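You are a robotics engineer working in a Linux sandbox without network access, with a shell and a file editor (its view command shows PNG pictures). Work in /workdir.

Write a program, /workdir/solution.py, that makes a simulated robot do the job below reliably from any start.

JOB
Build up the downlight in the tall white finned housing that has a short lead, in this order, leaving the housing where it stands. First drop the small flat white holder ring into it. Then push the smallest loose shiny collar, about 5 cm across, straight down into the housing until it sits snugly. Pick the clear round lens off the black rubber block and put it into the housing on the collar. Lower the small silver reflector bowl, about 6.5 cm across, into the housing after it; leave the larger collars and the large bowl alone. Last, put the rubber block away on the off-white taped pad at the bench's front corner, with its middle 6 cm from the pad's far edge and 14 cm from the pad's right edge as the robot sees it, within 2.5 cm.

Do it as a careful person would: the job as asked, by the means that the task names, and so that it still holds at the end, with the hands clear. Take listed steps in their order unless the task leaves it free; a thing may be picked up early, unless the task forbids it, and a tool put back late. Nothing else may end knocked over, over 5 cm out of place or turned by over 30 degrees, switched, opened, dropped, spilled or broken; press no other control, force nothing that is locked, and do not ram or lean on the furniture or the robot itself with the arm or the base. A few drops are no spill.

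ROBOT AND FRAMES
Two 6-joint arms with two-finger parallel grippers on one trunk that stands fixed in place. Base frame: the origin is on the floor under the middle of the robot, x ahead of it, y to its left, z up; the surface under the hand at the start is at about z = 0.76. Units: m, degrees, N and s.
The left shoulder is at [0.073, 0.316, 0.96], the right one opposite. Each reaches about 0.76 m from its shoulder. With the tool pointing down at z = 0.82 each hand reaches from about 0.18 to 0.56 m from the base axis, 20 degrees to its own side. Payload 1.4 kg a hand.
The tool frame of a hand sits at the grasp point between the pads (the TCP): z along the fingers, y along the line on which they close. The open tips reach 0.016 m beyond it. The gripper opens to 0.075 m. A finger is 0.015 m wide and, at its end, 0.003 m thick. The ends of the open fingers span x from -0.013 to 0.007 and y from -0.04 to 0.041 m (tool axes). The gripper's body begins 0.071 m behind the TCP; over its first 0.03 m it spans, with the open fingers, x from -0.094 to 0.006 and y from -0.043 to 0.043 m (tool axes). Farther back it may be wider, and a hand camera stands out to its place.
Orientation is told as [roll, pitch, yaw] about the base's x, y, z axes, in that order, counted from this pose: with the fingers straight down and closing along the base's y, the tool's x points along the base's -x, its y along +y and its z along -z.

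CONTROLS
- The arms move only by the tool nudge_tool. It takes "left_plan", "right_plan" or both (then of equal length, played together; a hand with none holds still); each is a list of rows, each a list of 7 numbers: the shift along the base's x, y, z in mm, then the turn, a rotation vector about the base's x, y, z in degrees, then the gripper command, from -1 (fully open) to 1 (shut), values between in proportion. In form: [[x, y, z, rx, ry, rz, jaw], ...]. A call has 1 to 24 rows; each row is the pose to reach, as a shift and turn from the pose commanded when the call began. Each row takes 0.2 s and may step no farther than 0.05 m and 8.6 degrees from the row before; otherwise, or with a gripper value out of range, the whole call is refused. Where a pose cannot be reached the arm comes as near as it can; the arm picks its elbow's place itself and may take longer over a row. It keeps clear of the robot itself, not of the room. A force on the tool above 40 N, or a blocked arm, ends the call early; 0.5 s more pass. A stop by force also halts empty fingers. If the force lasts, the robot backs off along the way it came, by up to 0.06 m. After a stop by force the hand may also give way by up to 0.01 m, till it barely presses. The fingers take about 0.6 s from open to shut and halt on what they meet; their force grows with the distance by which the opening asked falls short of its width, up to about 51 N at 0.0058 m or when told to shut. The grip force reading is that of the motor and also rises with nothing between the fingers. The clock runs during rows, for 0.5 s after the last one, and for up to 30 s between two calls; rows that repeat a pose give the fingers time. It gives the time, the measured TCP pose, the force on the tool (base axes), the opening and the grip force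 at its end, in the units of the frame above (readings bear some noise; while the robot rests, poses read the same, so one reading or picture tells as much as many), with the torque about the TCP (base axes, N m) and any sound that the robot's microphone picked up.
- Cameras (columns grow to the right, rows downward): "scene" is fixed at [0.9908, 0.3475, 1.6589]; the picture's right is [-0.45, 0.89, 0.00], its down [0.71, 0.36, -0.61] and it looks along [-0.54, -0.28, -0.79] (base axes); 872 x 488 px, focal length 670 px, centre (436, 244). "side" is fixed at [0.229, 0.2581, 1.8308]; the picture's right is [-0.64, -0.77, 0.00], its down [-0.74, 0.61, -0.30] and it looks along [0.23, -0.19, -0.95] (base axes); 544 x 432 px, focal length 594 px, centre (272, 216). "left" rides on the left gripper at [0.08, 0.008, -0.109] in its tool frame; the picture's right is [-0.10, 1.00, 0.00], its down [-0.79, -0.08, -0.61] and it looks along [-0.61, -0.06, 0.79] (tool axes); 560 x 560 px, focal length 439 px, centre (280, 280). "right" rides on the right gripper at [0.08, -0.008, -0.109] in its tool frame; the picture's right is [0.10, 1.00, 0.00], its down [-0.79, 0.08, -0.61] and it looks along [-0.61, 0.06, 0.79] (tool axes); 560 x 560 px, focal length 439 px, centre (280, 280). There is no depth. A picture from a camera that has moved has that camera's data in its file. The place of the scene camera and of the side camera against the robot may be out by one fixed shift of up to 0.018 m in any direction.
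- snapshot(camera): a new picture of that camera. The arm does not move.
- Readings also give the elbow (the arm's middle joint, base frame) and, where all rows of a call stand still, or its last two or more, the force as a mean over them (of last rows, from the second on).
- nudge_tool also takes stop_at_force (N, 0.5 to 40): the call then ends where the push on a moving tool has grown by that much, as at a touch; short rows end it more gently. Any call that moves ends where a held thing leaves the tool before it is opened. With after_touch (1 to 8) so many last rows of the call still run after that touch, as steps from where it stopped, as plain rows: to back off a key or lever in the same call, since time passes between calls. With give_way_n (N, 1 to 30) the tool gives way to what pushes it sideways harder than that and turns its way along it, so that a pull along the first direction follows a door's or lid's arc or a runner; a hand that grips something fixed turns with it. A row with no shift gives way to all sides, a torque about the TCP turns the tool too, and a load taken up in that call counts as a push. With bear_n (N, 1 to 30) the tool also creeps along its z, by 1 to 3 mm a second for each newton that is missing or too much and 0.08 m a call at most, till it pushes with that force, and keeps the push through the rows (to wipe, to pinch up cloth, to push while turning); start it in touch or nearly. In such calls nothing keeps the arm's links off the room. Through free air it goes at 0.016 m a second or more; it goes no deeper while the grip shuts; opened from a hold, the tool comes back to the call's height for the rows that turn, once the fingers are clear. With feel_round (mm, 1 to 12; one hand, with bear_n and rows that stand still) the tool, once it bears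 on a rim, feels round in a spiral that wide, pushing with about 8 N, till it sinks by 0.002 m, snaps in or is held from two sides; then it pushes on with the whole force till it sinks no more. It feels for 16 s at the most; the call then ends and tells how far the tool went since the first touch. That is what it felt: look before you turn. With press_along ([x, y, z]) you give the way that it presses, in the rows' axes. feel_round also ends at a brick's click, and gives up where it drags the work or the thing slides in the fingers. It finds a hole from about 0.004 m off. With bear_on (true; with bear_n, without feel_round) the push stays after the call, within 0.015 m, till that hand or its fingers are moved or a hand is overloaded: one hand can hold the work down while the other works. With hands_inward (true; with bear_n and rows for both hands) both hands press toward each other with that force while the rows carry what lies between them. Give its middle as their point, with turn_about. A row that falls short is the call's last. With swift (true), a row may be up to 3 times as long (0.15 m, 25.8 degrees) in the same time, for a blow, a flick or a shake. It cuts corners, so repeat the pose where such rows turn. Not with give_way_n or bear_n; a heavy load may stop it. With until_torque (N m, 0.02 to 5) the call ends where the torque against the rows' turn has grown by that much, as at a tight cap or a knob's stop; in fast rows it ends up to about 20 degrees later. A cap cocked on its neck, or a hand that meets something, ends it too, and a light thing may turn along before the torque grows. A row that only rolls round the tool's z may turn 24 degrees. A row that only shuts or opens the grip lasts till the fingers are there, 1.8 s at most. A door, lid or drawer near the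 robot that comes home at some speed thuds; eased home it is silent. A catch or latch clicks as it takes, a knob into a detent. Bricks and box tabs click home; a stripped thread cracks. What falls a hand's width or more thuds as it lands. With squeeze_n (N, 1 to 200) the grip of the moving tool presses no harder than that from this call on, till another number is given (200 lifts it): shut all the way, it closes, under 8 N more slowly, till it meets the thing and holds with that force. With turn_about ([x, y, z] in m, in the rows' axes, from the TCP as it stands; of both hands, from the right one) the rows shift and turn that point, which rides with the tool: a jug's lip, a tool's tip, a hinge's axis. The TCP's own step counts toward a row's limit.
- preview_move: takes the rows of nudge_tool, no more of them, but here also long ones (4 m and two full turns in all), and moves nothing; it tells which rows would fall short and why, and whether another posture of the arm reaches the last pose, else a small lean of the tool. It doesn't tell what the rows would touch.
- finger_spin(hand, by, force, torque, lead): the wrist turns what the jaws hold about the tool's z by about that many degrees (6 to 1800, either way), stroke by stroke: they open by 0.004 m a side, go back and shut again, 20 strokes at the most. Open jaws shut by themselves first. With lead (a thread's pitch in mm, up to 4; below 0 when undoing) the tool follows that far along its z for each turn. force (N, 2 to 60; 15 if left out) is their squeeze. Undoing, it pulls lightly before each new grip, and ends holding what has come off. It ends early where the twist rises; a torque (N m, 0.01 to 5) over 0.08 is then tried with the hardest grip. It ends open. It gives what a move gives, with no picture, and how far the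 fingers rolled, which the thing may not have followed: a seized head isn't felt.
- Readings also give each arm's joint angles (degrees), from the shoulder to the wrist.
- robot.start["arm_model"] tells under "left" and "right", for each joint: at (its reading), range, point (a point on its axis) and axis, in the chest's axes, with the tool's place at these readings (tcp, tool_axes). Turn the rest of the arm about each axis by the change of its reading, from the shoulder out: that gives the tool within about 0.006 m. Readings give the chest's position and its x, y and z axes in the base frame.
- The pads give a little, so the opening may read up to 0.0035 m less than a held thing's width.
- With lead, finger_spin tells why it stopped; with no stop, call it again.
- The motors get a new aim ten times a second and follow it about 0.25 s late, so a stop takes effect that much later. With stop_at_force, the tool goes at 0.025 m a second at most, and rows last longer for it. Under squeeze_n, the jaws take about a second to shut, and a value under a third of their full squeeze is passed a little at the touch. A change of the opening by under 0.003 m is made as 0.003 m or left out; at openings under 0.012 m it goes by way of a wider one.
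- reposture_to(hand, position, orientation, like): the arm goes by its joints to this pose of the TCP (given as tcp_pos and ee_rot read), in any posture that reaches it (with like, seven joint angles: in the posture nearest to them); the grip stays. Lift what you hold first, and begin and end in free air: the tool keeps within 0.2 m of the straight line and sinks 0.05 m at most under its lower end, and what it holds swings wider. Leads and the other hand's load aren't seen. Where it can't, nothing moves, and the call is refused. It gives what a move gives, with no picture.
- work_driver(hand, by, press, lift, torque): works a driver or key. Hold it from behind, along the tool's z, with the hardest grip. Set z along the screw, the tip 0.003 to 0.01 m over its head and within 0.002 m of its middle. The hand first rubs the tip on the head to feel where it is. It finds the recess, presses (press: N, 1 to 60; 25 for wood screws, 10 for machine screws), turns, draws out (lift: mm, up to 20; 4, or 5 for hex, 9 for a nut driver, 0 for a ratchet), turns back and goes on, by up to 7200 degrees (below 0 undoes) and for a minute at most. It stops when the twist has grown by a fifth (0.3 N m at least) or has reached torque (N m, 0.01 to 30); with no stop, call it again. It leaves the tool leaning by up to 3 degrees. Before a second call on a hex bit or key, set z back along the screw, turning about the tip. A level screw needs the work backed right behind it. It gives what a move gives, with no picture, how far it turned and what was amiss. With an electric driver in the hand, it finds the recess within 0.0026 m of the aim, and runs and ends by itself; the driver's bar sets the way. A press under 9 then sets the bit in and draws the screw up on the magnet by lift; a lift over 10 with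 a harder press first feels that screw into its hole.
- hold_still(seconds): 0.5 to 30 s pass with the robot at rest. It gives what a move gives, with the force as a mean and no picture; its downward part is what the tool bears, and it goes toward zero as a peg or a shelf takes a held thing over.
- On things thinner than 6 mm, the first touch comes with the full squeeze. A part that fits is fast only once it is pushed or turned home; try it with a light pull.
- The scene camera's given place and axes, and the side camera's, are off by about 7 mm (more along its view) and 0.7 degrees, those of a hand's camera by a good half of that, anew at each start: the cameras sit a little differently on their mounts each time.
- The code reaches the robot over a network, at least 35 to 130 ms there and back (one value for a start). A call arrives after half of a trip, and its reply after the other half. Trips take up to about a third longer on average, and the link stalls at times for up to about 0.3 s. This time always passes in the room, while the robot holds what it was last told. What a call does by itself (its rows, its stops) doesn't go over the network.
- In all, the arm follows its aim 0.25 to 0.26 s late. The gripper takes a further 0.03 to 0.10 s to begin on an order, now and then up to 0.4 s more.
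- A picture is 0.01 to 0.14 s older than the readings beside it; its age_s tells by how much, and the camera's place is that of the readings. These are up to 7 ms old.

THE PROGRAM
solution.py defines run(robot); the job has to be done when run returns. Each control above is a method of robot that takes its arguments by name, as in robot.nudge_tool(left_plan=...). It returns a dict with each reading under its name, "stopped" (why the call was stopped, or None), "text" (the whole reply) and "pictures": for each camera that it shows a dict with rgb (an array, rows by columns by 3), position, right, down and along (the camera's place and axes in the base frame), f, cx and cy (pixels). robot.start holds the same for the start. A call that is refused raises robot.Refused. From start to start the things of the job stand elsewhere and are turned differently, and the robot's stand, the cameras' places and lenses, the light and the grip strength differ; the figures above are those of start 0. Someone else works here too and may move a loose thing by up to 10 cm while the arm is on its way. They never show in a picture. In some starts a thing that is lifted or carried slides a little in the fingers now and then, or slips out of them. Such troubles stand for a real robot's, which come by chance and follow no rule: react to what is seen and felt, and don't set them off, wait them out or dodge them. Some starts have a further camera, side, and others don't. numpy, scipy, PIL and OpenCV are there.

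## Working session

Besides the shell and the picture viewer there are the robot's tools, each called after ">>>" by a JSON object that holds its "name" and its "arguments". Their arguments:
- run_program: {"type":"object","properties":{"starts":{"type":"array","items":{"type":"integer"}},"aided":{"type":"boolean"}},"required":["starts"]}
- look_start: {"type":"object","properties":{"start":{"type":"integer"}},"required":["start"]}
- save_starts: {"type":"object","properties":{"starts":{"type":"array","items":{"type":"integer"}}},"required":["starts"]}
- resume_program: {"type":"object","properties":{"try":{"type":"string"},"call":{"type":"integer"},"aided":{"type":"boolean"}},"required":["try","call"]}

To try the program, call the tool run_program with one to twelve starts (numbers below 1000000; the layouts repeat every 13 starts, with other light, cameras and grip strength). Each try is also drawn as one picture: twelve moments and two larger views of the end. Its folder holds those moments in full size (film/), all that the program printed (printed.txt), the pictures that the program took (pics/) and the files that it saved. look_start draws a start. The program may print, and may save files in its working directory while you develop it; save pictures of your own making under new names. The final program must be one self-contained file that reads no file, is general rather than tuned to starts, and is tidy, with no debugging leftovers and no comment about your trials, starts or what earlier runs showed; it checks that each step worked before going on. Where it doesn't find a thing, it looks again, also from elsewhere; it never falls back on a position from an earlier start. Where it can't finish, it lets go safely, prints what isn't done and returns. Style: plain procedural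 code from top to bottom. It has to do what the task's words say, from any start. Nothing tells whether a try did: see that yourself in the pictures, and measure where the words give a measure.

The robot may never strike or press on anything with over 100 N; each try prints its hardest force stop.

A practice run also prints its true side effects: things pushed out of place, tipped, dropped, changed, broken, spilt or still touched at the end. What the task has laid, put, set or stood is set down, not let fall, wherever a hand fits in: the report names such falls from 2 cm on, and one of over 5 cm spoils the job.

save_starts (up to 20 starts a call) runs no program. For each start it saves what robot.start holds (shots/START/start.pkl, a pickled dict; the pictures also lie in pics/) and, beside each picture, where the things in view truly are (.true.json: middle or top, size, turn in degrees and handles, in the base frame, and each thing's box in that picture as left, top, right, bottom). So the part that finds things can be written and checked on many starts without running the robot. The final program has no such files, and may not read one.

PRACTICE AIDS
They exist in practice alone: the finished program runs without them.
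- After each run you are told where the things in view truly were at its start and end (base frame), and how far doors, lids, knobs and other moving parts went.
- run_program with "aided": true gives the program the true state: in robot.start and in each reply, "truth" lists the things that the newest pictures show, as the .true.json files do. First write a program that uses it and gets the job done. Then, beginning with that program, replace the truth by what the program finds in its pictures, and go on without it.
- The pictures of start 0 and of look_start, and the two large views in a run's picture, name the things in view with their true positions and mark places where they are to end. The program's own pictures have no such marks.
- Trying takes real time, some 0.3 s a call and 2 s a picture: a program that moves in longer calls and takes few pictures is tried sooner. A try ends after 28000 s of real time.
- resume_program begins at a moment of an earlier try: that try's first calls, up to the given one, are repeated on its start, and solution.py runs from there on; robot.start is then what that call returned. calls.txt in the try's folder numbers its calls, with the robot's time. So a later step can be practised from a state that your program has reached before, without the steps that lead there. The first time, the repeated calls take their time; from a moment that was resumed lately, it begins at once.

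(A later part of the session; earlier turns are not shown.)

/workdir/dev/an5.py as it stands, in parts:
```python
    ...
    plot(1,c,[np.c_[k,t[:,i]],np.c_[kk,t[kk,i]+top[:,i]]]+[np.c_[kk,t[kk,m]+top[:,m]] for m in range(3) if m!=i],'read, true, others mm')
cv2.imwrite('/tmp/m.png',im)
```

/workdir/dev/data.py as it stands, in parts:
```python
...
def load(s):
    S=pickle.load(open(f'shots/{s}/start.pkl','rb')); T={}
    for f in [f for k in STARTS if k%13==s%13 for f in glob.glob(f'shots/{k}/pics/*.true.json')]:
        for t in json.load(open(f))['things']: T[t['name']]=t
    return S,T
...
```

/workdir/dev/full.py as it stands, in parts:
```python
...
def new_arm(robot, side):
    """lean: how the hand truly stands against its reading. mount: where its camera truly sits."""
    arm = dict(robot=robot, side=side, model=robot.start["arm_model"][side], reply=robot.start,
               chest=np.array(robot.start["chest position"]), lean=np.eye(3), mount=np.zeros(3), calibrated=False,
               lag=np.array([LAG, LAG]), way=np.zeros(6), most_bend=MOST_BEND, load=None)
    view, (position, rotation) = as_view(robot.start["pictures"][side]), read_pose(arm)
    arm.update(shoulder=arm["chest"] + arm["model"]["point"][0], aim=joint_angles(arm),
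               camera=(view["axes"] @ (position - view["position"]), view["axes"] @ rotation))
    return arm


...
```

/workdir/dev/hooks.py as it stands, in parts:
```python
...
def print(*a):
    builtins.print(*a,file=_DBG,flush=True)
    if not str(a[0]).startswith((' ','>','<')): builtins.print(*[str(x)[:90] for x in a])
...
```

>>> {"name": "run_program", "arguments": {"starts": [1000,1001,1002,1003,1004,1005,1006,1007,1008,1009,1010,1011]}}

```text
start 1000: the program ran to its end; ended at 208 s after 237 calls; force stops 0; side effects: none; picture: runs/069_start1000/film.png
truly, at the start (base frame, m): holder ring middle [0.437, 0.376, 0.762], turned 149.0 degrees; downlight housing middle [0.575, 0.148, 0.794], turned 71.0 degrees; reflector collar middle [0.41, 0.09, 0.774], turned -90.0 degrees; first housing mouth top [0.575, 0.148, 0.775], turned 79.0 degrees; lens middle [0.39, 0.19, 0.785], turned -90.0 degrees; reflector middle [0.43, 0.29, 0.776], turned -90.0 degrees; rubber block middle [0.39, 0.19, 0.772], turned -90.0 degrees; taped work pad top [0.384, -0.132, 0.762], turned -90.0 degrees; right driver bit middle [0.375, -0.255, 0.917], turned to -0.0 degrees (shut 0.0, open 360.0); right torque collar middle [0.375, -0.255, 0.971], turned to 60.0 degrees (shut 0.0, open 200.0); tape roll middle [0.499, -0.318, 0.786], turned -90.0 degrees; LED test bulb middle [0.417, -0.451, 0.69], turned 0.0 degrees; right start lever middle [0.388, -0.276, 1.057], turned to -0.0 degrees (shut 0.0, open 4.0); rail light plug middle [0.554, -0.461, 0.701], turned 180.0 degrees; electric screwdriver middle [0.376, -0.255, 1.085], turned -60.0 degrees; tissue paper middle [0.36, 0.406, 0.762], its own corners [[0.351, 0.403, 0.764], [0.356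, 0.397, 0.76], [0.369, 0.409, 0.76], [0.363, 0.415, 0.76]], 100% lying open
truly, at the end (base frame, m): holder ring middle [0.574, 0.148, 0.778], turned 55.0 degrees; downlight housing middle [0.575, 0.148, 0.794], turned 71.0 degrees; reflector collar middle [0.573, 0.148, 0.79], turned -75.0 degrees; first housing mouth top [0.575, 0.148, 0.775], turned 79.0 degrees; lens middle [0.574, 0.147, 0.805], turned -102.0 degrees; reflector middle [0.574, 0.148, 0.812], turned -104.0 degrees; rubber block middle [0.455, -0.151, 0.774], turned -135.0 degrees; taped work pad top [0.384, -0.132, 0.762], turned -90.0 degrees; right driver bit middle [0.375, -0.255, 0.917], turned to -0.0 degrees (shut 0.0, open 360.0); right torque collar middle [0.375, -0.255, 0.971], turned to 60.0 degrees (shut 0.0, open 200.0); tape roll middle [0.499, -0.318, 0.786], turned -90.0 degrees; LED test bulb middle [0.417, -0.451, 0.69], turned 0.0 degrees; right start lever middle [0.388, -0.276, 1.057], turned to -0.0 degrees (shut 0.0, open 4.0); rail light plug middle [0.554, -0.461, 0.701], turned 180.0 degrees; electric screwdriver middle [0.376, -0.255, 1.085], turned -60.0 degrees; tissue paper middle [0.314, -0.165, 0.762], its own corners [[0.274, -0.146, 0.762], [0.295, -0.205, 0.762], [0.353, -0.183, 0.762], [0.332, -0.125, 0.762]], 100% lying open
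truly, parts that move: right driver bit turns from 0 (shut) to 360 (open) degrees: -0 at the start, -0 to -0 on the way, -0 at the end; right torque collar turns from 0 (shut) to 200 (open) degrees: 60 at the start, 60 to 60 on the way, 60 at the end; right start lever turns from 0 (shut) to 4 (open) degrees: -0 at the start, -0 to -0 on the way, -0 at the end
done

start 1001: the program ran to its end; ended at 205 s after 230 calls; force stops 0; side effects: none; picture: runs/069_start1001/film.png
truly, at the start (base frame, m): holder ring middle [0.568, 0.358, 0.762], turned 149.0 degrees; downlight housing middle [0.655, 0.204, 0.794], turned -23.0 degrees; reflector collar middle [0.46, 0.14, 0.774], turned -90.0 degrees; first housing mouth top [0.655, 0.204, 0.775], turned -15.0 degrees; lens middle [0.44, 0.24, 0.785], turned -90.0 degrees; reflector middle [0.48, 0.34, 0.776], turned -90.0 degrees; rubber block middle [0.44, 0.24, 0.772], turned -90.0 degrees; taped work pad top [0.434, -0.082, 0.762], turned -90.0 degrees; right driver bit middle [0.425, -0.205, 0.917], turned to -0.0 degrees (shut 0.0, open 360.0); right torque collar middle [0.425, -0.205, 0.971], turned to 60.0 degrees (shut 0.0, open 200.0); tape roll middle [0.549, -0.268, 0.786], turned -90.0 degrees; right start lever middle [0.438, -0.226, 1.057], turned to -0.0 degrees (shut 0.0, open 4.0); tissue paper middle [0.364, -0.115, 0.762], its own corners [[0.324, -0.096, 0.762], [0.345, -0.155, 0.762], [0.403, -0.133, 0.762], [0.382, -0.075, 0.762]], 100% lying open; LED test bulb middle [0.467, -0.401, 0.69], turned 0.0 degrees; electric screwdriver middle [0.426, -0.205, 1.085], turned -60.0 degrees; right direction switch middle [0.404, -0.218, 1.143], slid to -0.0 (shut 0.0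, open 0.01)
truly, at the end (base frame, m): holder ring middle [0.655, 0.205, 0.778], turned 133.0 degrees; downlight housing middle [0.655, 0.204, 0.794], turned -23.0 degrees; reflector collar middle [0.655, 0.206, 0.79], turned -77.0 degrees; first housing mouth top [0.655, 0.204, 0.775], turned -15.0 degrees; lens middle [0.655, 0.207, 0.805], turned -98.0 degrees; reflector middle [0.655, 0.204, 0.812], turned -105.0 degrees; rubber block middle [0.506, -0.095, 0.774], turned -132.0 degrees; taped work pad top [0.434, -0.082, 0.762], turned -90.0 degrees; right driver bit middle [0.425, -0.205, 0.917], turned to -0.0 degrees (shut 0.0, open 360.0); right torque collar middle [0.425, -0.205, 0.971], turned to 60.0 degrees (shut 0.0, open 200.0); tape roll middle [0.549, -0.268, 0.786], turned -90.0 degrees; right start lever middle [0.438, -0.226, 1.057], turned to -0.0 degrees (shut 0.0, open 4.0); tissue paper middle [0.364, -0.115, 0.762], its own corners [[0.324, -0.096, 0.762], [0.345, -0.155, 0.762], [0.403, -0.133, 0.762], [0.382, -0.075, 0.762]], 100% lying open; LED test bulb middle [0.467, -0.401, 0.69], turned 0.0 degrees; electric screwdriver middle [0.426, -0.205, 1.085], turned -60.0 degrees; right direction switch middle [0.404, -0.218, 1.143], slid to -0.0 (shut 0.0, open 0.01)
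truly, parts that move: right driver bit turns from 0 (shut) to 360 (open) degrees: -0 at the start, -0 to -0 on the way, -0 at the end; right torque collar turns from 0 (shut) to 200 (open) degrees: 60 at the start, 60 to 60 on the way, 60 at the end; right start lever turns from 0 (shut) to 4 (open) degrees: -0 at the start, -0 to -0 on the way, -0 at the end; right direction switch slides from 0 (shut) to 10 (open) mm: -0 at the start, -0 to -0 on the way, -0 at the end; first housing left screw turns from 1800 (shut) to 0 (open) degrees: -0 at the start, -0 to -0 on the way, -0 at the end
done

start 1002: the program ran to its end; ended at 218 s after 243 calls; force stops 0; side effects: none; picture: runs/069_start1002/film.png
truly, at the start (base frame, m): holder ring middle [0.569, 0.35, 0.762], turned 107.0 degrees; downlight housing middle [0.547, 0.088, 0.794], turned -76.0 degrees; reflector collar middle [0.36, 0.04, 0.774], turned -90.0 degrees; first housing mouth top [0.547, 0.088, 0.775], turned -68.0 degrees; lens middle [0.34, 0.14, 0.785], turned -90.0 degrees; reflector middle [0.38, 0.24, 0.776], turned -90.0 degrees; rubber block middle [0.34, 0.14, 0.772], turned -90.0 degrees; taped work pad top [0.334, -0.182, 0.762], turned -90.0 degrees; right torque collar middle [0.325, -0.305, 0.971], turned to 60.0 degrees (shut 0.0, open 200.0); electric screwdriver middle [0.326, -0.305, 1.085], turned -60.0 degrees; right driver bit middle [0.324, -0.305, 0.917], turned to -0.0 degrees (shut 0.0, open 360.0); right start lever middle [0.338, -0.326, 1.057], turned to -0.0 degrees (shut 0.0, open 4.0); tissue paper middle [0.264, -0.215, 0.762], its own corners [[0.224, -0.196, 0.762], [0.245, -0.255, 0.762], [0.303, -0.233, 0.762], [0.282,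 -0.175, 0.762]], 100% lying open; tissue paper middle [0.31, 0.356, 0.762], its own corners [[0.301, 0.353, 0.764], [0.306, 0.347, 0.76], [0.319, 0.358, 0.76], [0.313, 0.365, 0.76]], 100% lying open; small downlight housing middle [0.491, -0.169, 0.783], turned -90.0 degrees; large reflector collar middle [0.368, 0.702, 0.78], turned -22.0 degrees
truly, at the end (base frame, m): holder ring middle [0.557, 0.083, 0.777], turned 76.0 degrees; downlight housing middle [0.548, 0.088, 0.794], turned -74.0 degrees; reflector collar middle [0.552, 0.086, 0.792], turned -71.0 degrees; first housing mouth top [0.548, 0.088, 0.775], turned -66.0 degrees; lens middle [0.551, 0.088, 0.807], turned -111.0 degrees; reflector middle [0.548, 0.088, 0.812], turned -102.0 degrees; rubber block middle [0.404, -0.199, 0.774], turned -146.0 degrees; taped work pad top [0.334, -0.182, 0.762], turned -90.0 degrees; electric screwdriver middle [0.326, -0.305, 1.085], turned -60.0 degrees; right start lever middle [0.338, -0.326, 1.057], turned to -0.0 degrees (shut 0.0, open 4.0); right torque collar middle [0.325, -0.305, 0.971], turned to 60.0 degrees (shut 0.0, open 200.0); right driver bit middle [0.324, -0.305, 0.917], turned to -0.0 degrees (shut 0.0, open 360.0); tissue paper middle [0.264, -0.215, 0.762], its own corners [[0.224, -0.196, 0.762], [0.245, -0.255, 0.762], [0.303, -0.233, 0.762], [0.282, -0.175, 0.762]], 100% lying open; tissue paper middle [0.31, 0.356, 0.762], its own corners [[0.301, 0.353, 0.764], [0.306, 0.347, 0.76], [0.319, 0.358, 0.76], [0.313, 0.365, 0.76]], 100% lying open; small downlight housing middle [0.491, -0.169, 0.783], turned -90.0 degrees; tape roll middle [0.449, -0.369, 0.786], turned -90.0 degrees
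truly, parts that move: right torque collar turns from 0 (shut) to 200 (open) degrees: 60 at the start, 60 to 60 on the way, 60 at the end; right driver bit turns from 0 (shut) to 360 (open) degrees: -0 at the start, -0 to -0 on the way, -0 at the end; right start lever turns from 0 (shut) to 4 (open) degrees: -0 at the start, -0 to -0 on the way, -0 at the end
done

start 1003: the program ran to its end; ended at 211 s after 248 calls; force stops 0; side effects: none; picture: runs/069_start1003/film.png
truly, at the start (base frame, m): holder ring middle [0.56, 0.179, 0.762], turned 91.0 degrees; downlight housing middle [0.489, 0.065, 0.794], turned -85.0 degrees; reflector collar middle [0.36, 0.04, 0.774], turned -90.0 degrees; first housing mouth top [0.489, 0.065, 0.775], turned -77.0 degrees; lens middle [0.34, 0.14, 0.785], turned -90.0 degrees; reflector middle [0.38, 0.24, 0.776], turned -90.0 degrees; rubber block middle [0.34, 0.14, 0.772], turned -90.0 degrees; taped work pad top [0.334, -0.182, 0.762], turned -90.0 degrees; right torque collar middle [0.325, -0.305, 0.971], turned to 60.0 degrees (shut 0.0, open 200.0); electric screwdriver middle [0.326, -0.305, 1.085], turned -60.0 degrees; right start lever middle [0.338, -0.326, 1.057], turned to -0.0 degrees (shut 0.0, open 4.0); tissue paper middle [0.31, 0.356, 0.762], its own corners [[0.301, 0.353, 0.764], [0.306, 0.347, 0.76], [0.319, 0.358, 0.76], [0.313, 0.365, 0.76]], 100% lying open; tissue paper middle [0.264, -0.215, 0.762], its own corners [[0.224, -0.196, 0.762], [0.245, -0.255, 0.762], [0.303, -0.233, 0.762], [0.282, -0.175, 0.762]], 100% lying open; lead connector middle [0.403, 0.077, 0.763], turned -115.0 degrees; downlight lead middle [0.439, 0.063, 0.764]; small downlight housing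 middle [0.491, -0.169, 0.783], turned -90.0 degrees
truly, at the end (base frame, m): holder ring middle [0.488, 0.066, 0.778], turned 96.0 degrees; downlight housing middle [0.489, 0.065, 0.794], turned -85.0 degrees; reflector collar middle [0.49, 0.065, 0.79], turned -72.0 degrees; first housing mouth top [0.489, 0.065, 0.775], turned -77.0 degrees; lens middle [0.491, 0.065, 0.805], turned -118.0 degrees; reflector middle [0.489, 0.065, 0.812], turned -108.0 degrees; rubber block middle [0.403, -0.206, 0.774], turned -145.0 degrees; taped work pad top [0.334, -0.182, 0.762], turned -90.0 degrees; electric screwdriver middle [0.326, -0.305, 1.085], turned -60.0 degrees; right start lever middle [0.338, -0.326, 1.057], turned to -0.0 degrees (shut 0.0, open 4.0); right torque collar middle [0.325, -0.305, 0.971], turned to 60.0 degrees (shut 0.0, open 200.0); right driver bit middle [0.324, -0.305, 0.917], turned to -0.0 degrees (shut 0.0, open 360.0); tissue paper middle [0.264, -0.215, 0.762], its own corners [[0.224, -0.196, 0.762], [0.245, -0.255, 0.762], [0.303, -0.233, 0.762], [0.282, -0.175, 0.762]], 100% lying open; tissue paper middle [0.31, 0.356, 0.762], its own corners [[0.301, 0.353, 0.764], [0.306, 0.347, 0.76], [0.319, 0.358, 0.76], [0.313, 0.365, 0.76]], 100% lying open; small downlight housing middle [0.491, -0.169, 0.783], turned -90.0 degrees; tape roll middle [0.449, -0.369, 0.786], turned -90.0 degrees
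truly, parts that move: right torque collar turns from 0 (shut) to 200 (open) degrees: 60 at the start, 60 to 60 on the way, 60 at the end; right start lever turns from 0 (shut) to 4 (open) degrees: -0 at the start, -0 to -0 on the way, -0 at the end; right driver bit turns from 0 (shut) to 360 (open) degrees: -0 at the start, -0 to -0 on the way, -0 at the end
block: the block is not to be seen under the hand
done

start 1004: the program ran to its end; ended at 188 s after 218 calls; force stops 0; side effects: none; picture: runs/069_start1004/film.png
truly, at the start (base frame, m): holder ring middle [0.587, 0.343, 0.762], turned 147.0 degrees; downlight housing middle [0.467, 0.103, 0.794], turned -89.0 degrees; reflector collar middle [0.36, 0.04, 0.774], turned -90.0 degrees; first housing mouth top [0.467, 0.103, 0.775], turned -81.0 degrees; lens middle [0.34, 0.14, 0.785], turned -90.0 degrees; reflector middle [0.38, 0.24, 0.776], turned -90.0 degrees; rubber block middle [0.34, 0.14, 0.772], turned -90.0 degrees; taped work pad top [0.334, -0.182, 0.762], turned -90.0 degrees; right torque collar middle [0.325, -0.305, 0.971], turned to 60.0 degrees (shut 0.0, open 200.0); electric screwdriver middle [0.326, -0.305, 1.085], turned -60.0 degrees; right driver bit middle [0.324, -0.305, 0.917], turned to -0.0 degrees (shut 0.0, open 360.0); right start lever middle [0.338, -0.326, 1.057], turned to -0.0 degrees (shut 0.0, open 4.0); right direction switch middle [0.304, -0.318, 1.143], slid to -0.0 (shut 0.0, open 0.01); tissue paper middle [0.264, -0.215, 0.762], its own corners [[0.224, -0.196, 0.762], [0.245, -0.255, 0.762], [0.303, -0.233, 0.762], [0.282, -0.175, 0.762]], 100% lying open; tissue paper middle [0.31, 0.356, 0.762], its own corners [[0.301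, 0.353, 0.764], [0.306, 0.347, 0.76], [0.319, 0.358, 0.76], [0.313, 0.365, 0.76]], 100% lying open; lead connector middle [0.382, 0.12, 0.763], turned -119.0 degrees
truly, at the end (base frame, m): downlight housing middle [0.467, 0.103, 0.794], turned -88.0 degrees; reflector collar middle [0.469, 0.103, 0.79], turned -75.0 degrees; first housing mouth top [0.467, 0.103, 0.775], turned -80.0 degrees; reflector middle [0.467, 0.103, 0.812], turned -107.0 degrees; rubber block middle [0.41, -0.193, 0.774], turned -149.0 degrees; taped work pad top [0.334, -0.182, 0.762], turned -90.0 degrees; right direction switch middle [0.304, -0.318, 1.143], slid to -0.0 (shut 0.0, open 0.01); electric screwdriver middle [0.326, -0.305, 1.085], turned -60.0 degrees; right start lever middle [0.338, -0.326, 1.057], turned to -0.0 degrees (shut 0.0, open 4.0); right torque collar middle [0.325, -0.305, 0.971], turned to 60.0 degrees (shut 0.0, open 200.0); right driver bit middle [0.324, -0.305, 0.917], turned to -0.0 degrees (shut 0.0, open 360.0); tissue paper middle [0.264, -0.215, 0.762], its own corners [[0.224, -0.196, 0.762], [0.245, -0.255, 0.762], [0.303, -0.233, 0.762], [0.282, -0.175, 0.762]], 100% lying open; tissue paper middle [0.31, 0.356, 0.762], its own corners [[0.301, 0.353, 0.764], [0.306, 0.347, 0.76], [0.319, 0.358, 0.76], [0.313, 0.365, 0.76]], 100% lying open; small downlight housing middle [0.491, -0.169, 0.783], turned -90.0 degrees; lead connector middle [0.382, 0.12, 0.763], turned -120.0 degrees; tape roll middle [0.449, -0.369, 0.786], turned -90.0 degrees
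truly, parts that move: right torque collar turns from 0 (shut) to 200 (open) degrees: 60 at the start, 60 to 60 on the way, 60 at the end; right driver bit turns from 0 (shut) to 360 (open) degrees: -0 at the start, -0 to -0 on the way, -0 at the end; right start lever turns from 0 (shut) to 4 (open) degrees: -0 at the start, -0 to -0 on the way, -0 at the end; right direction switch slides from 0 (shut) to 10 (open) mm: -0 at the start, -0 to -0 on the way, -0 at the end
done

start 1005: the program ran to its end; ended at 210 s after 238 calls; force stops 0; side effects: none; picture: runs/069_start1005/film.png
truly, at the start (base frame, m): holder ring middle [0.552, 0.354, 0.762], turned -3.0 degrees; downlight housing middle [0.626, 0.158, 0.794], turned -125.0 degrees; reflector collar middle [0.41, 0.04, 0.774], turned -90.0 degrees; first housing mouth top [0.626, 0.158, 0.775], turned -117.0 degrees; lens middle [0.39, 0.14, 0.785], turned -90.0 degrees; reflector middle [0.43, 0.24, 0.776], turned -90.0 degrees; rubber block middle [0.39, 0.14, 0.772], turned -90.0 degrees; taped work pad top [0.384, -0.182, 0.762], turned -90.0 degrees; right torque collar middle [0.375, -0.305, 0.971], turned to 60.0 degrees (shut 0.0, open 200.0); electric screwdriver middle [0.376, -0.305, 1.085], turned -60.0 degrees; right driver bit middle [0.374, -0.305, 0.917], turned to -0.0 degrees (shut 0.0, open 360.0); tissue paper middle [0.314, -0.215, 0.762], its own corners [[0.274, -0.196, 0.762], [0.295, -0.255, 0.762], [0.353, -0.233, 0.762], [0.332, -0.175, 0.762]], 100% lying open; right start lever middle [0.388, -0.326, 1.057], turned to -0.0 degrees (shut 0.0, open 4.0); tissue paper middle [0.36, 0.356, 0.762], its own corners [[0.351, 0.353, 0.764], [0.356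, 0.347, 0.76], [0.369, 0.358, 0.76], [0.363, 0.365, 0.76]], 100% lying open; large reflector collar middle [0.418, 0.702, 0.78], turned -22.0 degrees; small downlight housing middle [0.541, -0.169, 0.783], turned -90.0 degrees
truly, at the end (base frame, m): downlight housing middle [0.625, 0.157, 0.794], turned -127.0 degrees; reflector collar middle [0.627, 0.155, 0.79], turned -69.0 degrees; first housing mouth top [0.625, 0.157, 0.775], turned -119.0 degrees; lens middle [0.626, 0.156, 0.805], turned -108.0 degrees; reflector middle [0.625, 0.157, 0.812], turned -94.0 degrees; rubber block middle [0.457, -0.202, 0.774], turned -144.0 degrees; taped work pad top [0.384, -0.182, 0.762], turned -90.0 degrees; electric screwdriver middle [0.376, -0.305, 1.085], turned -60.0 degrees; right start lever middle [0.388, -0.326, 1.057], turned to -0.0 degrees (shut 0.0, open 4.0); right torque collar middle [0.375, -0.305, 0.971], turned to 60.0 degrees (shut 0.0, open 200.0); right driver bit middle [0.374, -0.305, 0.917], turned to -0.0 degrees (shut 0.0, open 360.0); tissue paper middle [0.36, 0.356, 0.762], its own corners [[0.351, 0.353, 0.764], [0.356, 0.347, 0.76], [0.369, 0.358, 0.76], [0.363, 0.365, 0.76]], 100% lying open; tissue paper middle [0.314, -0.215, 0.762], its own corners [[0.274, -0.196, 0.762], [0.295, -0.255, 0.762], [0.353, -0.233, 0.762], [0.332, -0.175, 0.762]], 100% lying open
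truly, parts that move: right torque collar turns from 0 (shut) to 200 (open) degrees: 60 at the start, 60 to 60 on the way, 60 at the end; right driver bit turns from 0 (shut) to 360 (open) degrees: -0 at the start, -0 to -0 on the way, -0 at the end; right start lever turns from 0 (shut) to 4 (open) degrees: -0 at the start, -0 to -0 on the way, -0 at the end
ring: the ring is not to be seen under the hand
done

start 1006: the program ran to its end; ended at 198 s after 235 calls; force stops 0; side effects: none; picture: runs/069_start1006/film.png
truly, at the start (base frame, m): holder ring middle [0.516, 0.435, 0.762], turned -82.0 degrees; downlight housing middle [0.598, 0.131, 0.794], turned -64.0 degrees; reflector collar middle [0.41, 0.09, 0.774], turned -90.0 degrees; first housing mouth top [0.598, 0.131, 0.775], turned -56.0 degrees; lens middle [0.39, 0.19, 0.785], turned -90.0 degrees; reflector middle [0.43, 0.29, 0.776], turned -90.0 degrees; rubber block middle [0.39, 0.19, 0.772], turned -90.0 degrees; taped work pad top [0.384, -0.132, 0.762], turned -90.0 degrees; right driver bit middle [0.375, -0.255, 0.917], turned to -0.0 degrees (shut 0.0, open 360.0); right torque collar middle [0.375, -0.255, 0.971], turned to 60.0 degrees (shut 0.0, open 200.0); tape roll middle [0.499, -0.318, 0.786], turned -90.0 degrees; LED test bulb middle [0.417, -0.451, 0.69], turned 0.0 degrees; right start lever middle [0.388, -0.276, 1.057], turned to -0.0 degrees (shut 0.0, open 4.0); rail light plug middle [0.554, -0.461, 0.701], turned 180.0 degrees; electric screwdriver middle [0.376, -0.255, 1.085], turned -60.0 degrees; tissue paper middle [0.314, -0.165, 0.762], its own corners [[0.274, -0.146, 0.762], [0.295, -0.205, 0.762], [0.353, -0.183, 0.762],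 [0.332, -0.125, 0.762]], 100% lying open
truly, at the end (base frame, m): holder ring middle [0.599, 0.13, 0.778], turned -115.0 degrees; downlight housing middle [0.598, 0.131, 0.794], turned -64.0 degrees; reflector collar middle [0.6, 0.131, 0.79], turned -76.0 degrees; first housing mouth top [0.598, 0.131, 0.775], turned -56.0 degrees; lens middle [0.599, 0.132, 0.805], turned -106.0 degrees; reflector middle [0.598, 0.131, 0.812], turned -107.0 degrees; rubber block middle [0.457, -0.143, 0.774], turned -137.0 degrees; taped work pad top [0.384, -0.132, 0.762], turned -90.0 degrees; right driver bit middle [0.375, -0.255, 0.917], turned to -0.0 degrees (shut 0.0, open 360.0); right torque collar middle [0.375, -0.255, 0.971], turned to 60.0 degrees (shut 0.0, open 200.0); tape roll middle [0.499, -0.318, 0.786], turned -90.0 degrees; LED test bulb middle [0.417, -0.451, 0.69], turned 0.0 degrees; right start lever middle [0.388, -0.276, 1.057], turned to -0.0 degrees (shut 0.0, open 4.0); rail light plug middle [0.554, -0.461, 0.701], turned 180.0 degrees; electric screwdriver middle [0.376, -0.255, 1.085], turned -60.0 degrees; tissue paper middle [0.314, -0.165, 0.762], its own corners [[0.274, -0.146, 0.762], [0.295, -0.205, 0.762], [0.353, -0.183, 0.762], [0.332, -0.125, 0.762]], 100% lying open
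truly, parts that move: right driver bit turns from 0 (shut) to 360 (open) degrees: -0 at the start, -0 to -0 on the way, -0 at the end; right torque collar turns from 0 (shut) to 200 (open) degrees: 60 at the start, 60 to 60 on the way, 60 at the end; right start lever turns from 0 (shut) to 4 (open) degrees: -0 at the start, -0 to -0 on the way, -0 at the end
done

start 1007: the program ran to its end; ended at 221 s after 265 calls; force stops 0; side effects: none; picture: runs/069_start1007/film.png
truly, at the start (base frame, m): holder ring middle [0.515, 0.127, 0.762], turned 3.0 degrees; downlight housing middle [0.593, 0.011, 0.794], turned -10.0 degrees; reflector collar middle [0.41, -0.06, 0.774], turned -90.0 degrees; first housing mouth top [0.593, 0.011, 0.775], turned -2.0 degrees; lens middle [0.39, 0.04, 0.785], turned -90.0 degrees; reflector middle [0.43, 0.14, 0.776], turned -90.0 degrees; rubber block middle [0.39, 0.04, 0.772], turned -90.0 degrees; taped work pad top [0.384, -0.282, 0.762], turned -90.0 degrees; right torque collar middle [0.375, -0.405, 0.971], turned to 60.0 degrees (shut 0.0, open 200.0); electric screwdriver middle [0.376, -0.405, 1.085], turned -60.0 degrees; right driver bit middle [0.374, -0.405, 0.917], turned to -0.0 degrees (shut 0.0, open 360.0); right start lever middle [0.388, -0.426, 1.057], turned to -0.0 degrees (shut 0.0, open 4.0); tissue paper middle [0.313, -0.315, 0.762], its own corners [[0.274, -0.296, 0.762], [0.295, -0.355, 0.762], [0.353, -0.333, 0.762], [0.332, -0.275, 0.762]], 100% lying open; large reflector collar middle [0.418, 0.602, 0.78], turned -22.0 degrees; tissue paper middle [0.36, 0.256, 0.762], its own corners [[0.351, 0.253, 0.764], [0.356, 0.247, 0.76], [0.369, 0.258, 0.76], [0.363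, 0.265, 0.76]], 100% lying open; small downlight housing middle [0.541, -0.269, 0.783], turned -90.0 degrees
truly, at the end (base frame, m): holder ring middle [0.59, 0.012, 0.778], turned -5.0 degrees; downlight housing middle [0.593, 0.011, 0.794], turned -10.0 degrees; reflector collar middle [0.589, 0.012, 0.79], turned -72.0 degrees; first housing mouth top [0.593, 0.011, 0.775], turned -2.0 degrees; lens middle [0.59, 0.012, 0.805], turned -120.0 degrees; reflector middle [0.593, 0.011, 0.812], turned -95.0 degrees; rubber block middle [0.459, -0.307, 0.774], turned -91.0 degrees; taped work pad top [0.384, -0.282, 0.762], turned -90.0 degrees; electric screwdriver middle [0.376, -0.405, 1.085], turned -60.0 degrees; right torque collar middle [0.375, -0.405, 0.971], turned to 60.0 degrees (shut 0.0, open 200.0); right start lever middle [0.388, -0.426, 1.057], turned to -0.0 degrees (shut 0.0, open 4.0); right driver bit middle [0.374, -0.405, 0.917], turned to -0.0 degrees (shut 0.0, open 360.0); tissue paper middle [0.36, 0.256, 0.762], its own corners [[0.351, 0.253, 0.764], [0.356, 0.247, 0.76], [0.369, 0.258, 0.76], [0.363, 0.265, 0.76]], 100% lying open; tissue paper middle [0.313, -0.315, 0.762], its own corners [[0.274, -0.296, 0.762], [0.295, -0.355, 0.762], [0.353, -0.333, 0.762], [0.332, -0.275, 0.762]], 100% lying open; large reflector collar middle [0.418, 0.602, 0.78], turned -22.0 degrees
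truly, parts that move: right torque collar turns from 0 (shut) to 200 (open) degrees: 60 at the start, 60 to 60 on the way, 60 at the end; right driver bit turns from 0 (shut) to 360 (open) degrees: -0 at the start, -0 to -0 on the way, -0 at the end; right start lever turns from 0 (shut) to 4 (open) degrees: -0 at the start, -0 to -0 on the way, -0 at the end; first housing left screw turns from 1800 (shut) to 0 (open) degrees: -0 at the start, -0 to -0 on the way, -0 at the end
reflector: the reflector is not to be seen under the hand
done

start 1008: the program ran to its end; ended at 237 s after 264 calls; force stops 0; side effects: none; picture: runs/069_start1008/film.png
truly, at the start (base frame, m): holder ring middle [0.6, 0.202, 0.762], turned -92.0 degrees; downlight housing middle [0.597, 0.033, 0.794], turned 115.0 degrees; reflector collar middle [0.41, -0.01, 0.774], turned -90.0 degrees; first housing mouth top [0.597, 0.033, 0.775], turned 123.0 degrees; lens middle [0.39, 0.09, 0.785], turned -90.0 degrees; reflector middle [0.43, 0.19, 0.776], turned -90.0 degrees; rubber block middle [0.39, 0.09, 0.772], turned -90.0 degrees; taped work pad top [0.384, -0.232, 0.762], turned -90.0 degrees; right torque collar middle [0.375, -0.355, 0.971], turned to 60.0 degrees (shut 0.0, open 200.0); electric screwdriver middle [0.376, -0.355, 1.085], turned -60.0 degrees; right driver bit middle [0.375, -0.355, 0.917], turned to -0.0 degrees (shut 0.0, open 360.0); right start lever middle [0.388, -0.376, 1.057], turned to -0.0 degrees (shut 0.0, open 4.0); tissue paper middle [0.314, -0.265, 0.762], its own corners [[0.274, -0.246, 0.762], [0.295, -0.305, 0.762], [0.353, -0.283, 0.762], [0.332, -0.225, 0.762]], 100% lying open; right direction switch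 middle [0.354, -0.368, 1.143], slid to -0.0 (shut 0.0, open 0.01); tissue paper middle [0.36, 0.306, 0.762], its own corners [[0.351, 0.303, 0.764], [0.356, 0.297, 0.76], [0.369, 0.309, 0.76], [0.363, 0.315, 0.76]], 100% lying open; large reflector collar middle [0.418, 0.652, 0.78], turned -22.0 degrees
truly, at the end (base frame, m): holder ring middle [0.596, 0.033, 0.778], turned -108.0 degrees; downlight housing middle [0.597, 0.033, 0.794], turned 115.0 degrees; reflector collar middle [0.596, 0.033, 0.79], turned -74.0 degrees; first housing mouth top [0.597, 0.033, 0.775], turned 123.0 degrees; lens middle [0.596, 0.035, 0.805], turned -114.0 degrees; reflector middle [0.597, 0.032, 0.812], turned -101.0 degrees; rubber block middle [0.45, -0.247, 0.774], turned -85.0 degrees; taped work pad top [0.384, -0.232, 0.762], turned -90.0 degrees; right direction switch middle [0.354, -0.368, 1.143], slid to -0.0 (shut 0.0, open 0.01); electric screwdriver middle [0.376, -0.355, 1.085], turned -60.0 degrees; right start lever middle [0.388, -0.376, 1.057], turned to -0.0 degrees (shut 0.0, open 4.0); right torque collar middle [0.375, -0.355, 0.971], turned to 60.0 degrees (shut 0.0, open 200.0); right driver bit middle [0.375, -0.355, 0.917], turned to -0.0 degrees (shut 0.0, open 360.0); tissue paper middle [0.314, -0.265, 0.762], its own corners [[0.274, -0.246, 0.762], [0.295, -0.305, 0.762], [0.353, -0.283, 0.762], [0.332, -0.225, 0.762]], 100% lying open; tissue paper middle [0.36, 0.306, 0.762], its own corners [[0.351, 0.303, 0.764], [0.356, 0.297, 0.76], [0.369, 0.309, 0.76], [0.363, 0.315, 0.76]], 100% lying open
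truly, parts that move: right torque collar turns from 0 (shut) to 200 (open) degrees: 60 at the start, 60 to 60 on the way, 60 at the end; right driver bit turns from 0 (shut) to 360 (open) degrees: -0 at the start, -0 to -0 on the way, -0 at the end; right start lever turns from 0 (shut) to 4 (open) degrees: -0 at the start, -0 to -0 on the way, -0 at the end; right direction switch slides from 0 (shut) to 10 (open) mm: -0 at the start, -0 to -0 on the way, -0 at the end; first housing right screw turns from 1800 (shut) to 0 (open) degrees: -0 at the start, -0 to -0 on the way, -0 at the end
ring: the ring is not to be seen under the hand
done

start 1009: the program ran to its end; ended at 210 s after 235 calls; force stops 0; side effects: none; picture: runs/069_start1009/film.png
truly, at the start (base frame, m): holder ring middle [0.593, 0.202, 0.762], turned 20.0 degrees; downlight housing middle [0.572, 0.058, 0.794], turned 121.0 degrees; reflector collar middle [0.41, -0.01, 0.774], turned -90.0 degrees; first housing mouth top [0.572, 0.058, 0.775], turned 129.0 degrees; lens middle [0.39, 0.09, 0.785], turned -90.0 degrees; reflector middle [0.43, 0.19, 0.776], turned -90.0 degrees; rubber block middle [0.39, 0.09, 0.772], turned -90.0 degrees; taped work pad top [0.384, -0.232, 0.762], turned -90.0 degrees; right torque collar middle [0.375, -0.355, 0.971], turned to 60.0 degrees (shut 0.0, open 200.0); electric screwdriver middle [0.376, -0.355, 1.085], turned -60.0 degrees; right driver bit middle [0.374, -0.355, 0.917], turned to -0.0 degrees (shut 0.0, open 360.0); tissue paper middle [0.314, -0.265, 0.762], its own corners [[0.274, -0.246, 0.762], [0.295, -0.305, 0.762], [0.353, -0.283, 0.762], [0.332, -0.225, 0.762]], 100% lying open; right start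 lever middle [0.388, -0.376, 1.057], turned to -0.0 degrees (shut 0.0, open 4.0); tissue paper middle [0.36, 0.306, 0.762], its own corners [[0.351, 0.303, 0.764], [0.356, 0.297, 0.76], [0.369, 0.308, 0.76], [0.363, 0.315, 0.76]], 100% lying open; large reflector collar middle [0.418, 0.652, 0.78], turned -22.0 degrees; small downlight housing middle [0.541, -0.219, 0.783], turned -90.0 degrees
truly, at the end (base frame, m): holder ring middle [0.571, 0.061, 0.778], turned 10.0 degrees; downlight housing middle [0.572, 0.058, 0.794], turned 121.0 degrees; reflector collar middle [0.574, 0.061, 0.79], turned -71.0 degrees; first housing mouth top [0.572, 0.058, 0.775], turned 129.0 degrees; lens middle [0.573, 0.061, 0.805], turned -117.0 degrees; reflector middle [0.572, 0.058, 0.812], turned -98.0 degrees; rubber block middle [0.451, -0.245, 0.774], turned -83.0 degrees; taped work pad top [0.384, -0.232, 0.762], turned -90.0 degrees; electric screwdriver middle [0.376, -0.355, 1.085], turned -60.0 degrees; right torque collar middle [0.375, -0.355, 0.971], turned to 60.0 degrees (shut 0.0, open 200.0); right start lever middle [0.388, -0.376, 1.057], turned to -0.0 degrees (shut 0.0, open 4.0); right driver bit middle [0.374, -0.355, 0.917], turned to -0.0 degrees (shut 0.0, open 360.0); tissue paper middle [0.314, -0.265, 0.762], its own corners [[0.274, -0.246, 0.762], [0.295, -0.305, 0.762], [0.353, -0.283, 0.762], [0.332, -0.225, 0.762]], 100% lying open; tissue paper middle [0.36, 0.306, 0.762], its own corners [[0.351, 0.303, 0.764], [0.356, 0.297, 0.76], [0.369, 0.308, 0.76], [0.363, 0.315, 0.76]], 100% lying open
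truly, parts that move: right torque collar turns from 0 (shut) to 200 (open) degrees: 60 at the start, 60 to 60 on the way, 60 at the end; right driver bit turns from 0 (shut) to 360 (open) degrees: -0 at the start, -0 to -0 on the way, -0 at the end; right start lever turns from 0 (shut) to 4 (open) degrees: -0 at the start, -0 to -0 on the way, -0 at the end
done

start 1010: the program ran to its end; ended at 223 s after 272 calls; force stops 0; side effects: none; picture: runs/069_start1010/film.png
truly, at the start (base frame, m): holder ring middle [0.62, 0.364, 0.762], turned 21.0 degrees; downlight housing middle [0.62, 0.203, 0.794], turned -34.0 degrees; reflector collar middle [0.41, 0.09, 0.774], turned -90.0 degrees; first housing mouth top [0.62, 0.203, 0.775], turned -26.0 degrees; lens middle [0.39, 0.19, 0.785], turned -90.0 degrees; reflector middle [0.43, 0.29, 0.776], turned -90.0 degrees; rubber block middle [0.39, 0.19, 0.772], turned -90.0 degrees; taped work pad top [0.384, -0.132, 0.762], turned -90.0 degrees; right driver bit middle [0.375, -0.255, 0.917], turned to -0.0 degrees (shut 0.0, open 360.0); right torque collar middle [0.375, -0.255, 0.971], turned to 60.0 degrees (shut 0.0, open 200.0); tape roll middle [0.499, -0.318, 0.786], turned -90.0 degrees; LED test bulb middle [0.417, -0.451, 0.69], turned 0.0 degrees; right start lever middle [0.388, -0.276, 1.057], turned to -0.0 degrees (shut 0.0, open 4.0); rail light plug middle [0.554, -0.461, 0.701], turned 180.0 degrees; electric screwdriver middle [0.376, -0.255, 1.085], turned -60.0 degrees; tissue paper middle [0.314, -0.165, 0.762], its own corners [[0.274, -0.146, 0.762], [0.295, -0.205, 0.762], [0.353, -0.183, 0.762], [0.332, -0.125, 0.762]], 100% lying open
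truly, at the end (base frame, m): holder ring middle [0.619, 0.203, 0.778], turned 2.0 degrees; downlight housing middle [0.62, 0.203, 0.794], turned -32.0 degrees; reflector collar middle [0.618, 0.202, 0.79], turned -67.0 degrees; first housing mouth top [0.62, 0.203, 0.775], turned -24.0 degrees; lens middle [0.619, 0.202, 0.805], turned -98.0 degrees; reflector middle [0.619, 0.203, 0.812], turned -110.0 degrees; rubber block middle [0.457, -0.141, 0.774], turned -138.0 degrees; taped work pad top [0.384, -0.132, 0.762], turned -90.0 degrees; right driver bit middle [0.375, -0.255, 0.917], turned to -0.0 degrees (shut 0.0, open 360.0); right torque collar middle [0.375, -0.255, 0.971], turned to 60.0 degrees (shut 0.0, open 200.0); tape roll middle [0.499, -0.318, 0.786], turned -90.0 degrees; LED test bulb middle [0.417, -0.451, 0.69], turned 0.0 degrees; right start lever middle [0.388, -0.276, 1.057], turned to -0.0 degrees (shut 0.0, open 4.0); rail light plug middle [0.554, -0.461, 0.701], turned 180.0 degrees; electric screwdriver middle [0.376, -0.255, 1.085], turned -60.0 degrees; tissue paper middle [0.314, -0.165, 0.762], its own corners [[0.274, -0.146, 0.762], [0.295, -0.205, 0.762], [0.353, -0.183, 0.762], [0.332, -0.125, 0.762]], 100% lying open
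truly, parts that move: right driver bit turns from 0 (shut) to 360 (open) degrees: -0 at the start, -0 to -0 on the way, -0 at the end; right torque collar turns from 0 (shut) to 200 (open) degrees: 60 at the start, 60 to 60 on the way, 60 at the end; right start lever turns from 0 (shut) to 4 (open) degrees: -0 at the start, -0 to -0 on the way, -0 at the end
reflector: the reflector is not to be seen under the hand
done

start 1011: the program ran to its end; ended at 237 s after 277 calls; force stops 0; side effects: none; picture: runs/069_start1011/film.png
truly, at the start (base frame, m): holder ring middle [0.58, 0.275, 0.762], turned 167.0 degrees; downlight housing middle [0.516, 0.05, 0.794], turned 4.0 degrees; reflector collar middle [0.41, -0.01, 0.774], turned -90.0 degrees; first housing mouth top [0.516, 0.05, 0.775], turned 12.0 degrees; lens middle [0.39, 0.09, 0.785], turned -90.0 degrees; reflector middle [0.43, 0.19, 0.776], turned -90.0 degrees; rubber block middle [0.39, 0.09, 0.772], turned -90.0 degrees; taped work pad top [0.384, -0.232, 0.762], turned -90.0 degrees; tissue paper middle [0.36, 0.306, 0.762], its own corners [[0.351, 0.303, 0.764], [0.356, 0.297, 0.76], [0.369, 0.308, 0.76], [0.363, 0.315, 0.76]], 100% lying open; right torque collar middle [0.375, -0.355, 0.971], turned to 60.0 degrees (shut 0.0, open 200.0); electric screwdriver middle [0.376, -0.355, 1.085], turned -60.0 degrees; right driver bit middle [0.374, -0.355, 0.917], turned to -0.0 degrees (shut 0.0, open 360.0); tissue paper middle [0.314, -0.265, 0.762], its own corners [[0.274, -0.246, 0.762], [0.295, -0.305, 0.762], [0.353, -0.283, 0.762], [0.332, -0.225, 0.762]], 100% lying open; right start lever middle [0.388, -0.376, 1.057], turned to -0.0 degrees (shut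 0.0, open 4.0); lead connector middle [0.502, -0.036, 0.763], turned -27.0 degrees; downlight lead middle [0.516, 0.0, 0.764]
truly, at the end (base frame, m): holder ring middle [0.514, 0.052, 0.778], turned 141.0 degrees; downlight housing middle [0.516, 0.05, 0.794], turned 3.0 degrees; reflector collar middle [0.514, 0.052, 0.79], turned -77.0 degrees; first housing mouth top [0.516, 0.05, 0.775], turned 11.0 degrees; lens middle [0.515, 0.051, 0.805], turned -116.0 degrees; reflector middle [0.517, 0.05, 0.812], turned -102.0 degrees; rubber block middle [0.449, -0.253, 0.774], turned -85.0 degrees; taped work pad top [0.384, -0.232, 0.762], turned -90.0 degrees; electric screwdriver middle [0.376, -0.355, 1.085], turned -60.0 degrees; right start lever middle [0.388, -0.376, 1.057], turned to -0.0 degrees (shut 0.0, open 4.0); right torque collar middle [0.375, -0.355, 0.971], turned to 60.0 degrees (shut 0.0, open 200.0); right driver bit middle [0.374, -0.355, 0.917], turned to -0.0 degrees (shut 0.0, open 360.0); tissue paper middle [0.314, -0.265, 0.762], its own corners [[0.274, -0.246, 0.762], [0.295, -0.305, 0.762], [0.353, -0.283, 0.762], [0.332, -0.225, 0.762]], 100% lying open; tissue paper middle [0.36, 0.306, 0.762], its own corners [[0.351, 0.303, 0.764], [0.356, 0.297, 0.76], [0.369, 0.308, 0.76], [0.363, 0.315, 0.76]], 100% lying open
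truly, parts that move: right torque collar turns from 0 (shut) to 200 (open) degrees: 60 at the start, 60 to 60 on the way, 60 at the end; right driver bit turns from 0 (shut) to 360 (open) degrees: -0 at the start, -0 to -0 on the way, -0 at the end; right start lever turns from 0 (shut) to 4 (open) degrees: -0 at the start, -0 to -0 on the way, -0 at the end; first housing left screw turns from 1800 (shut) to 0 (open) degrees: -0 at the start, -0 to -0 on the way, -0 at the end
done
```

```bash
cd /workdir; cmp solution.py dev/full.py && echo same; ls runs/069_start1002 runs/069_start1002/pics | head -120 | tr '\n' ' '; echo; head -c 1500 runs/069_start1002/calls.txt
```

```text
same
runs/069_start1002: calls.txt film film.png pics printed.txt solution.py  runs/069_start1002/pics: 000_left.json 000_left.png 000_right.json 000_right.png 000_scene.json 000_scene.png 000_side.json 000_side.png 002_scene.json 002_scene.png 003_side.json 003_side.png 008_left.json 008_left.png 009_left.json 009_left.png 010_scene.json 010_scene.png 011_side.json 011_side.png 012_scene.json 012_scene.png 013_side.json 013_side.png 016_left.json 016_left.png 021_left.json 021_left.png 023_left.json 023_left.png 028_left.json 028_left.png 036_left.json 036_left.png 038_left.json 038_left.png 040_left.json 040_left.png 042_left.json 042_left.png 050_left.json 050_left.png 051_scene.json 051_scene.png 052_side.json 052_side.png 056_left.json 056_left.png 061_left.json 061_left.png 064_left.json 064_left.png 069_left.json 069_left.png 076_left.json 076_left.png 078_left.json 078_left.png 080_left.json 080_left.png 089_left.json 089_left.png 095_left.json 095_left.png 097_left.json 097_left.png 112_left.json 112_left.png 118_left.json 118_left.png 120_left.json 120_left.png 132_left.json 132_left.png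 133_scene.json 133_scene.png 134_side.json 134_side.png 137_left.json 137_left.png 138_left.json 138_left.png 143_left.json 143_left.png 145_left.json 145_left.png 150_left.json 150_left.png 157_left.json 157_left.png 159_left.json 159_left.png 161_left.json 161_left.png 163_left.json 163_left.png 165_left.json 165_left.png 175_left.json 175_left.png 176_scene.json 176_scene.png 177_side.json 177_side.png 180_left.json 180_left.png 185_left.json 185_left.png 188_left.json 188_left.png 193_left.json 
1 1.3 s reposture_to
2 1.4 s snapshot
3 1.5 s snapshot
4 4.4 s reposture_to
5 5.5 s reposture_to
6 6.6 s reposture_to
7 6.7 s snapshot
8 6.9 s snapshot
9 7.0 s snapshot
10 7.1 s snapshot
11 7.2 s snapshot
12 7.3 s snapshot
13 9.9 s reposture_to
14 10.8 s reposture_to
15 10.9 s snapshot
16 12.6 s nudge_tool
17 13.6 s reposture_to
18 14.5 s reposture_to
19 14.6 s snapshot
20 15.6 s reposture_to
21 15.7 s snapshot
22 16.6 s reposture_to
23 19.0 s nudge_tool
24 19.9 s reposture_to
25 19.9 s snapshot
26 21.0 s reposture_to
27 21.8 s reposture_to
28 22.7 s reposture_to
29 23.6 s reposture_to
30 24.5 s reposture_to
31 25.4 s reposture_to
32 25.5 s snapshot
33 26.4 s reposture_to
34 26.5 s snapshot
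35 27.4 s reposture_to
36 27.5 s snapshot
37 28.4 s reposture_to
38 28.5 s snapshot
39 30.1 s nudge_tool
40 33.9 s nudge_tool
41 34.8 s reposture_to
42 35.6 s reposture_to
43 37.1 s reposture_to
44 37.2 s snapshot
45 37.5 s snapshot
46 37.6 s snapshot
47 40.1 s reposture_to
48 41.1 s reposture_to
49 42.0 s reposture_to
50 42.1 s snapshot
51 44.5 s nudge_tool
52 45.7 s reposture_to
53 46.6 s reposture_to
54 46.7 s snapshot
55 47.6 s reposture_to
56 48.4 s reposture_to
57 48.5 s snapshot
58 49.5 s reposture_to
59 52.1 s nudge_tool
60 52.9 s reposture_to
61 53.0 s snapshot
62 54.0 s reposture_to
63 54.9 s reposture_to
64 55.9 s reposture_to
65 56.9 s reposture_to
66 57.8 s reposture_to
67 57.9 s snapshot
68 58.8 s reposture_to
69 58.9 s snapshot
70 59.8 s reposture_to
71 59.9 s snapshot
72 62
```

View /workdir/runs/069_start1004/film.png

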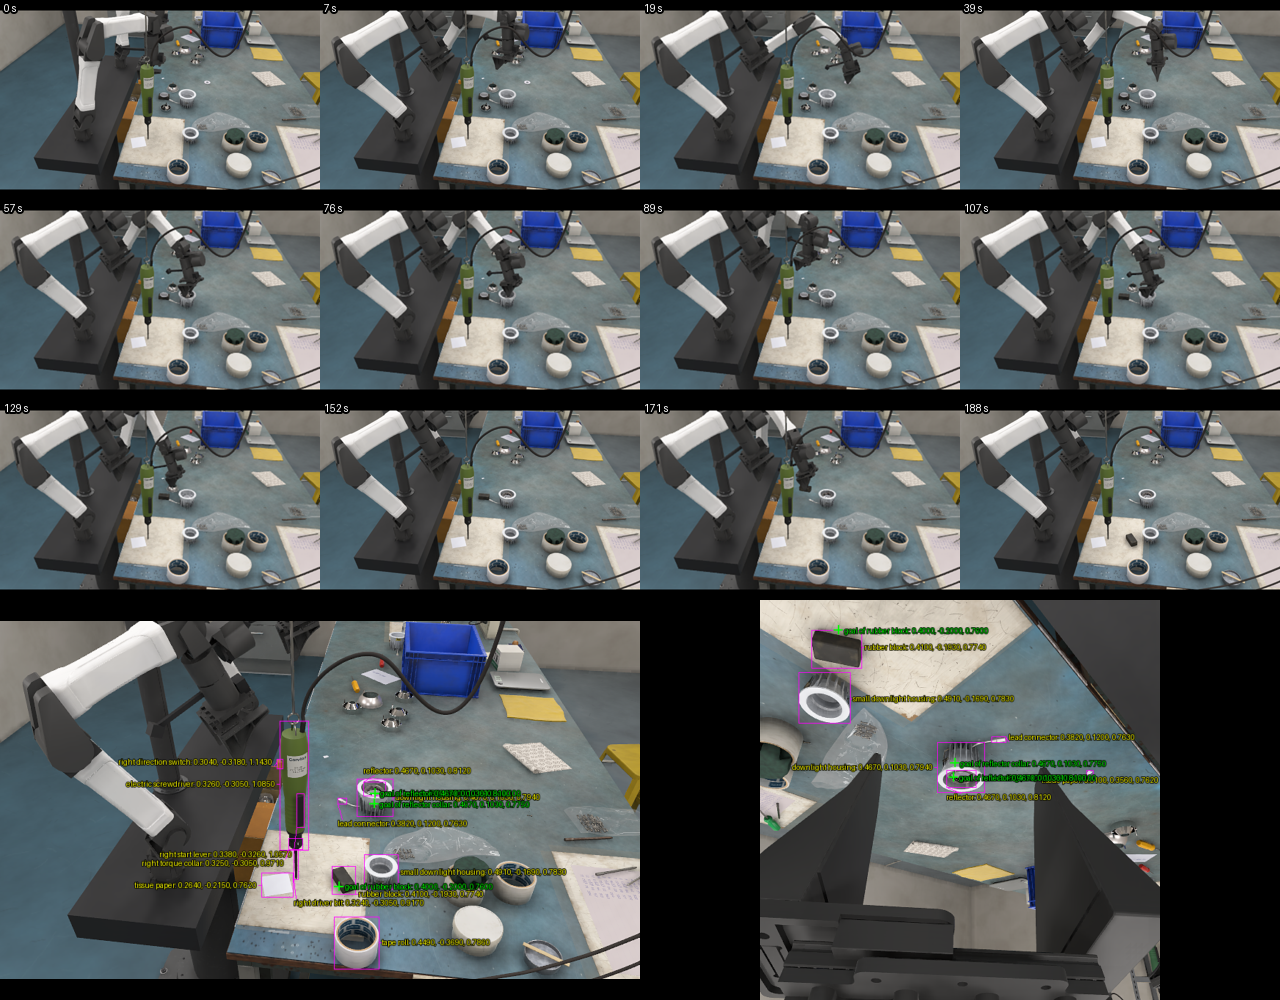

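```bash
cd /workdir; cat > dev/ins.py <<'E'
# ins.py run start hx hy : crops of the pictures that look down into the housing
import sys,glob,json,cv2,numpy as np
rows=[]
for spec in sys.argv[1:]:
    run,start,hx,hy=spec.split(',')
    H=np.array([float(hx),float(hy),0.81]); ims=[]
    for j in sorted(glob.glob(f'/workdir/runs/{int(run):03d}_start{start}/pics/*_left.json')):
        c=json.load(open(j)); A=np.array([c['right'],c['down'],c['along']],float); P=np.array(c['position'])
        l=A@(H-P)
        if l[2]<0.03 or np.hypot(*(H-P)[:2])>0.045: continue
        u=np.array([c['cx'],c['cy']])+c['f']*l[:2]/l[2]
        im=cv2.imread(j[:-5]+'.png'); half=0.055*c['f']/l[2]; K=125/half
        im=cv2.warpAffine(im,np.array([[K,0,K*(half-u[0])],[0,K,K*(half-u[1])]]),(250,250),flags=cv2.INTER_CUBIC)
        cv2.putText(im,start+' '+j.split('/')[-1][:3],(4,14),0,.45,(0,255,255),1); ims.append(im)
    rows.append(ims)
n=max(map(len,rows))
cv2.imwrite('/tmp/m.png',np.vstack([np.hstack(r+[np.zeros((250,250,3),'u1')]*(n-len(r))) for r in rows]))
print([len(r) for r in rows])
E
python3 dev/ins.py 69,1004,0.467,0.103 69,1002,0.547,0.088 69,1005,0.626,0.158
```

```text
Traceback (most recent call last):
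  File "/workdir/dev/ins.py", line 17, in <module>
    cv2.imwrite('/tmp/m.png',np.vstack([np.hstack(r+[np.zeros((250,250,3),'u1')]*(n-len(r))) for r in rows]))
                                        ~~~~~~~~~^^^^^^^^^^^^^^^^^^^^^^^^^^^^^^^^^^^^^^^^^^^
ValueError: need at least one array to concatenate
```

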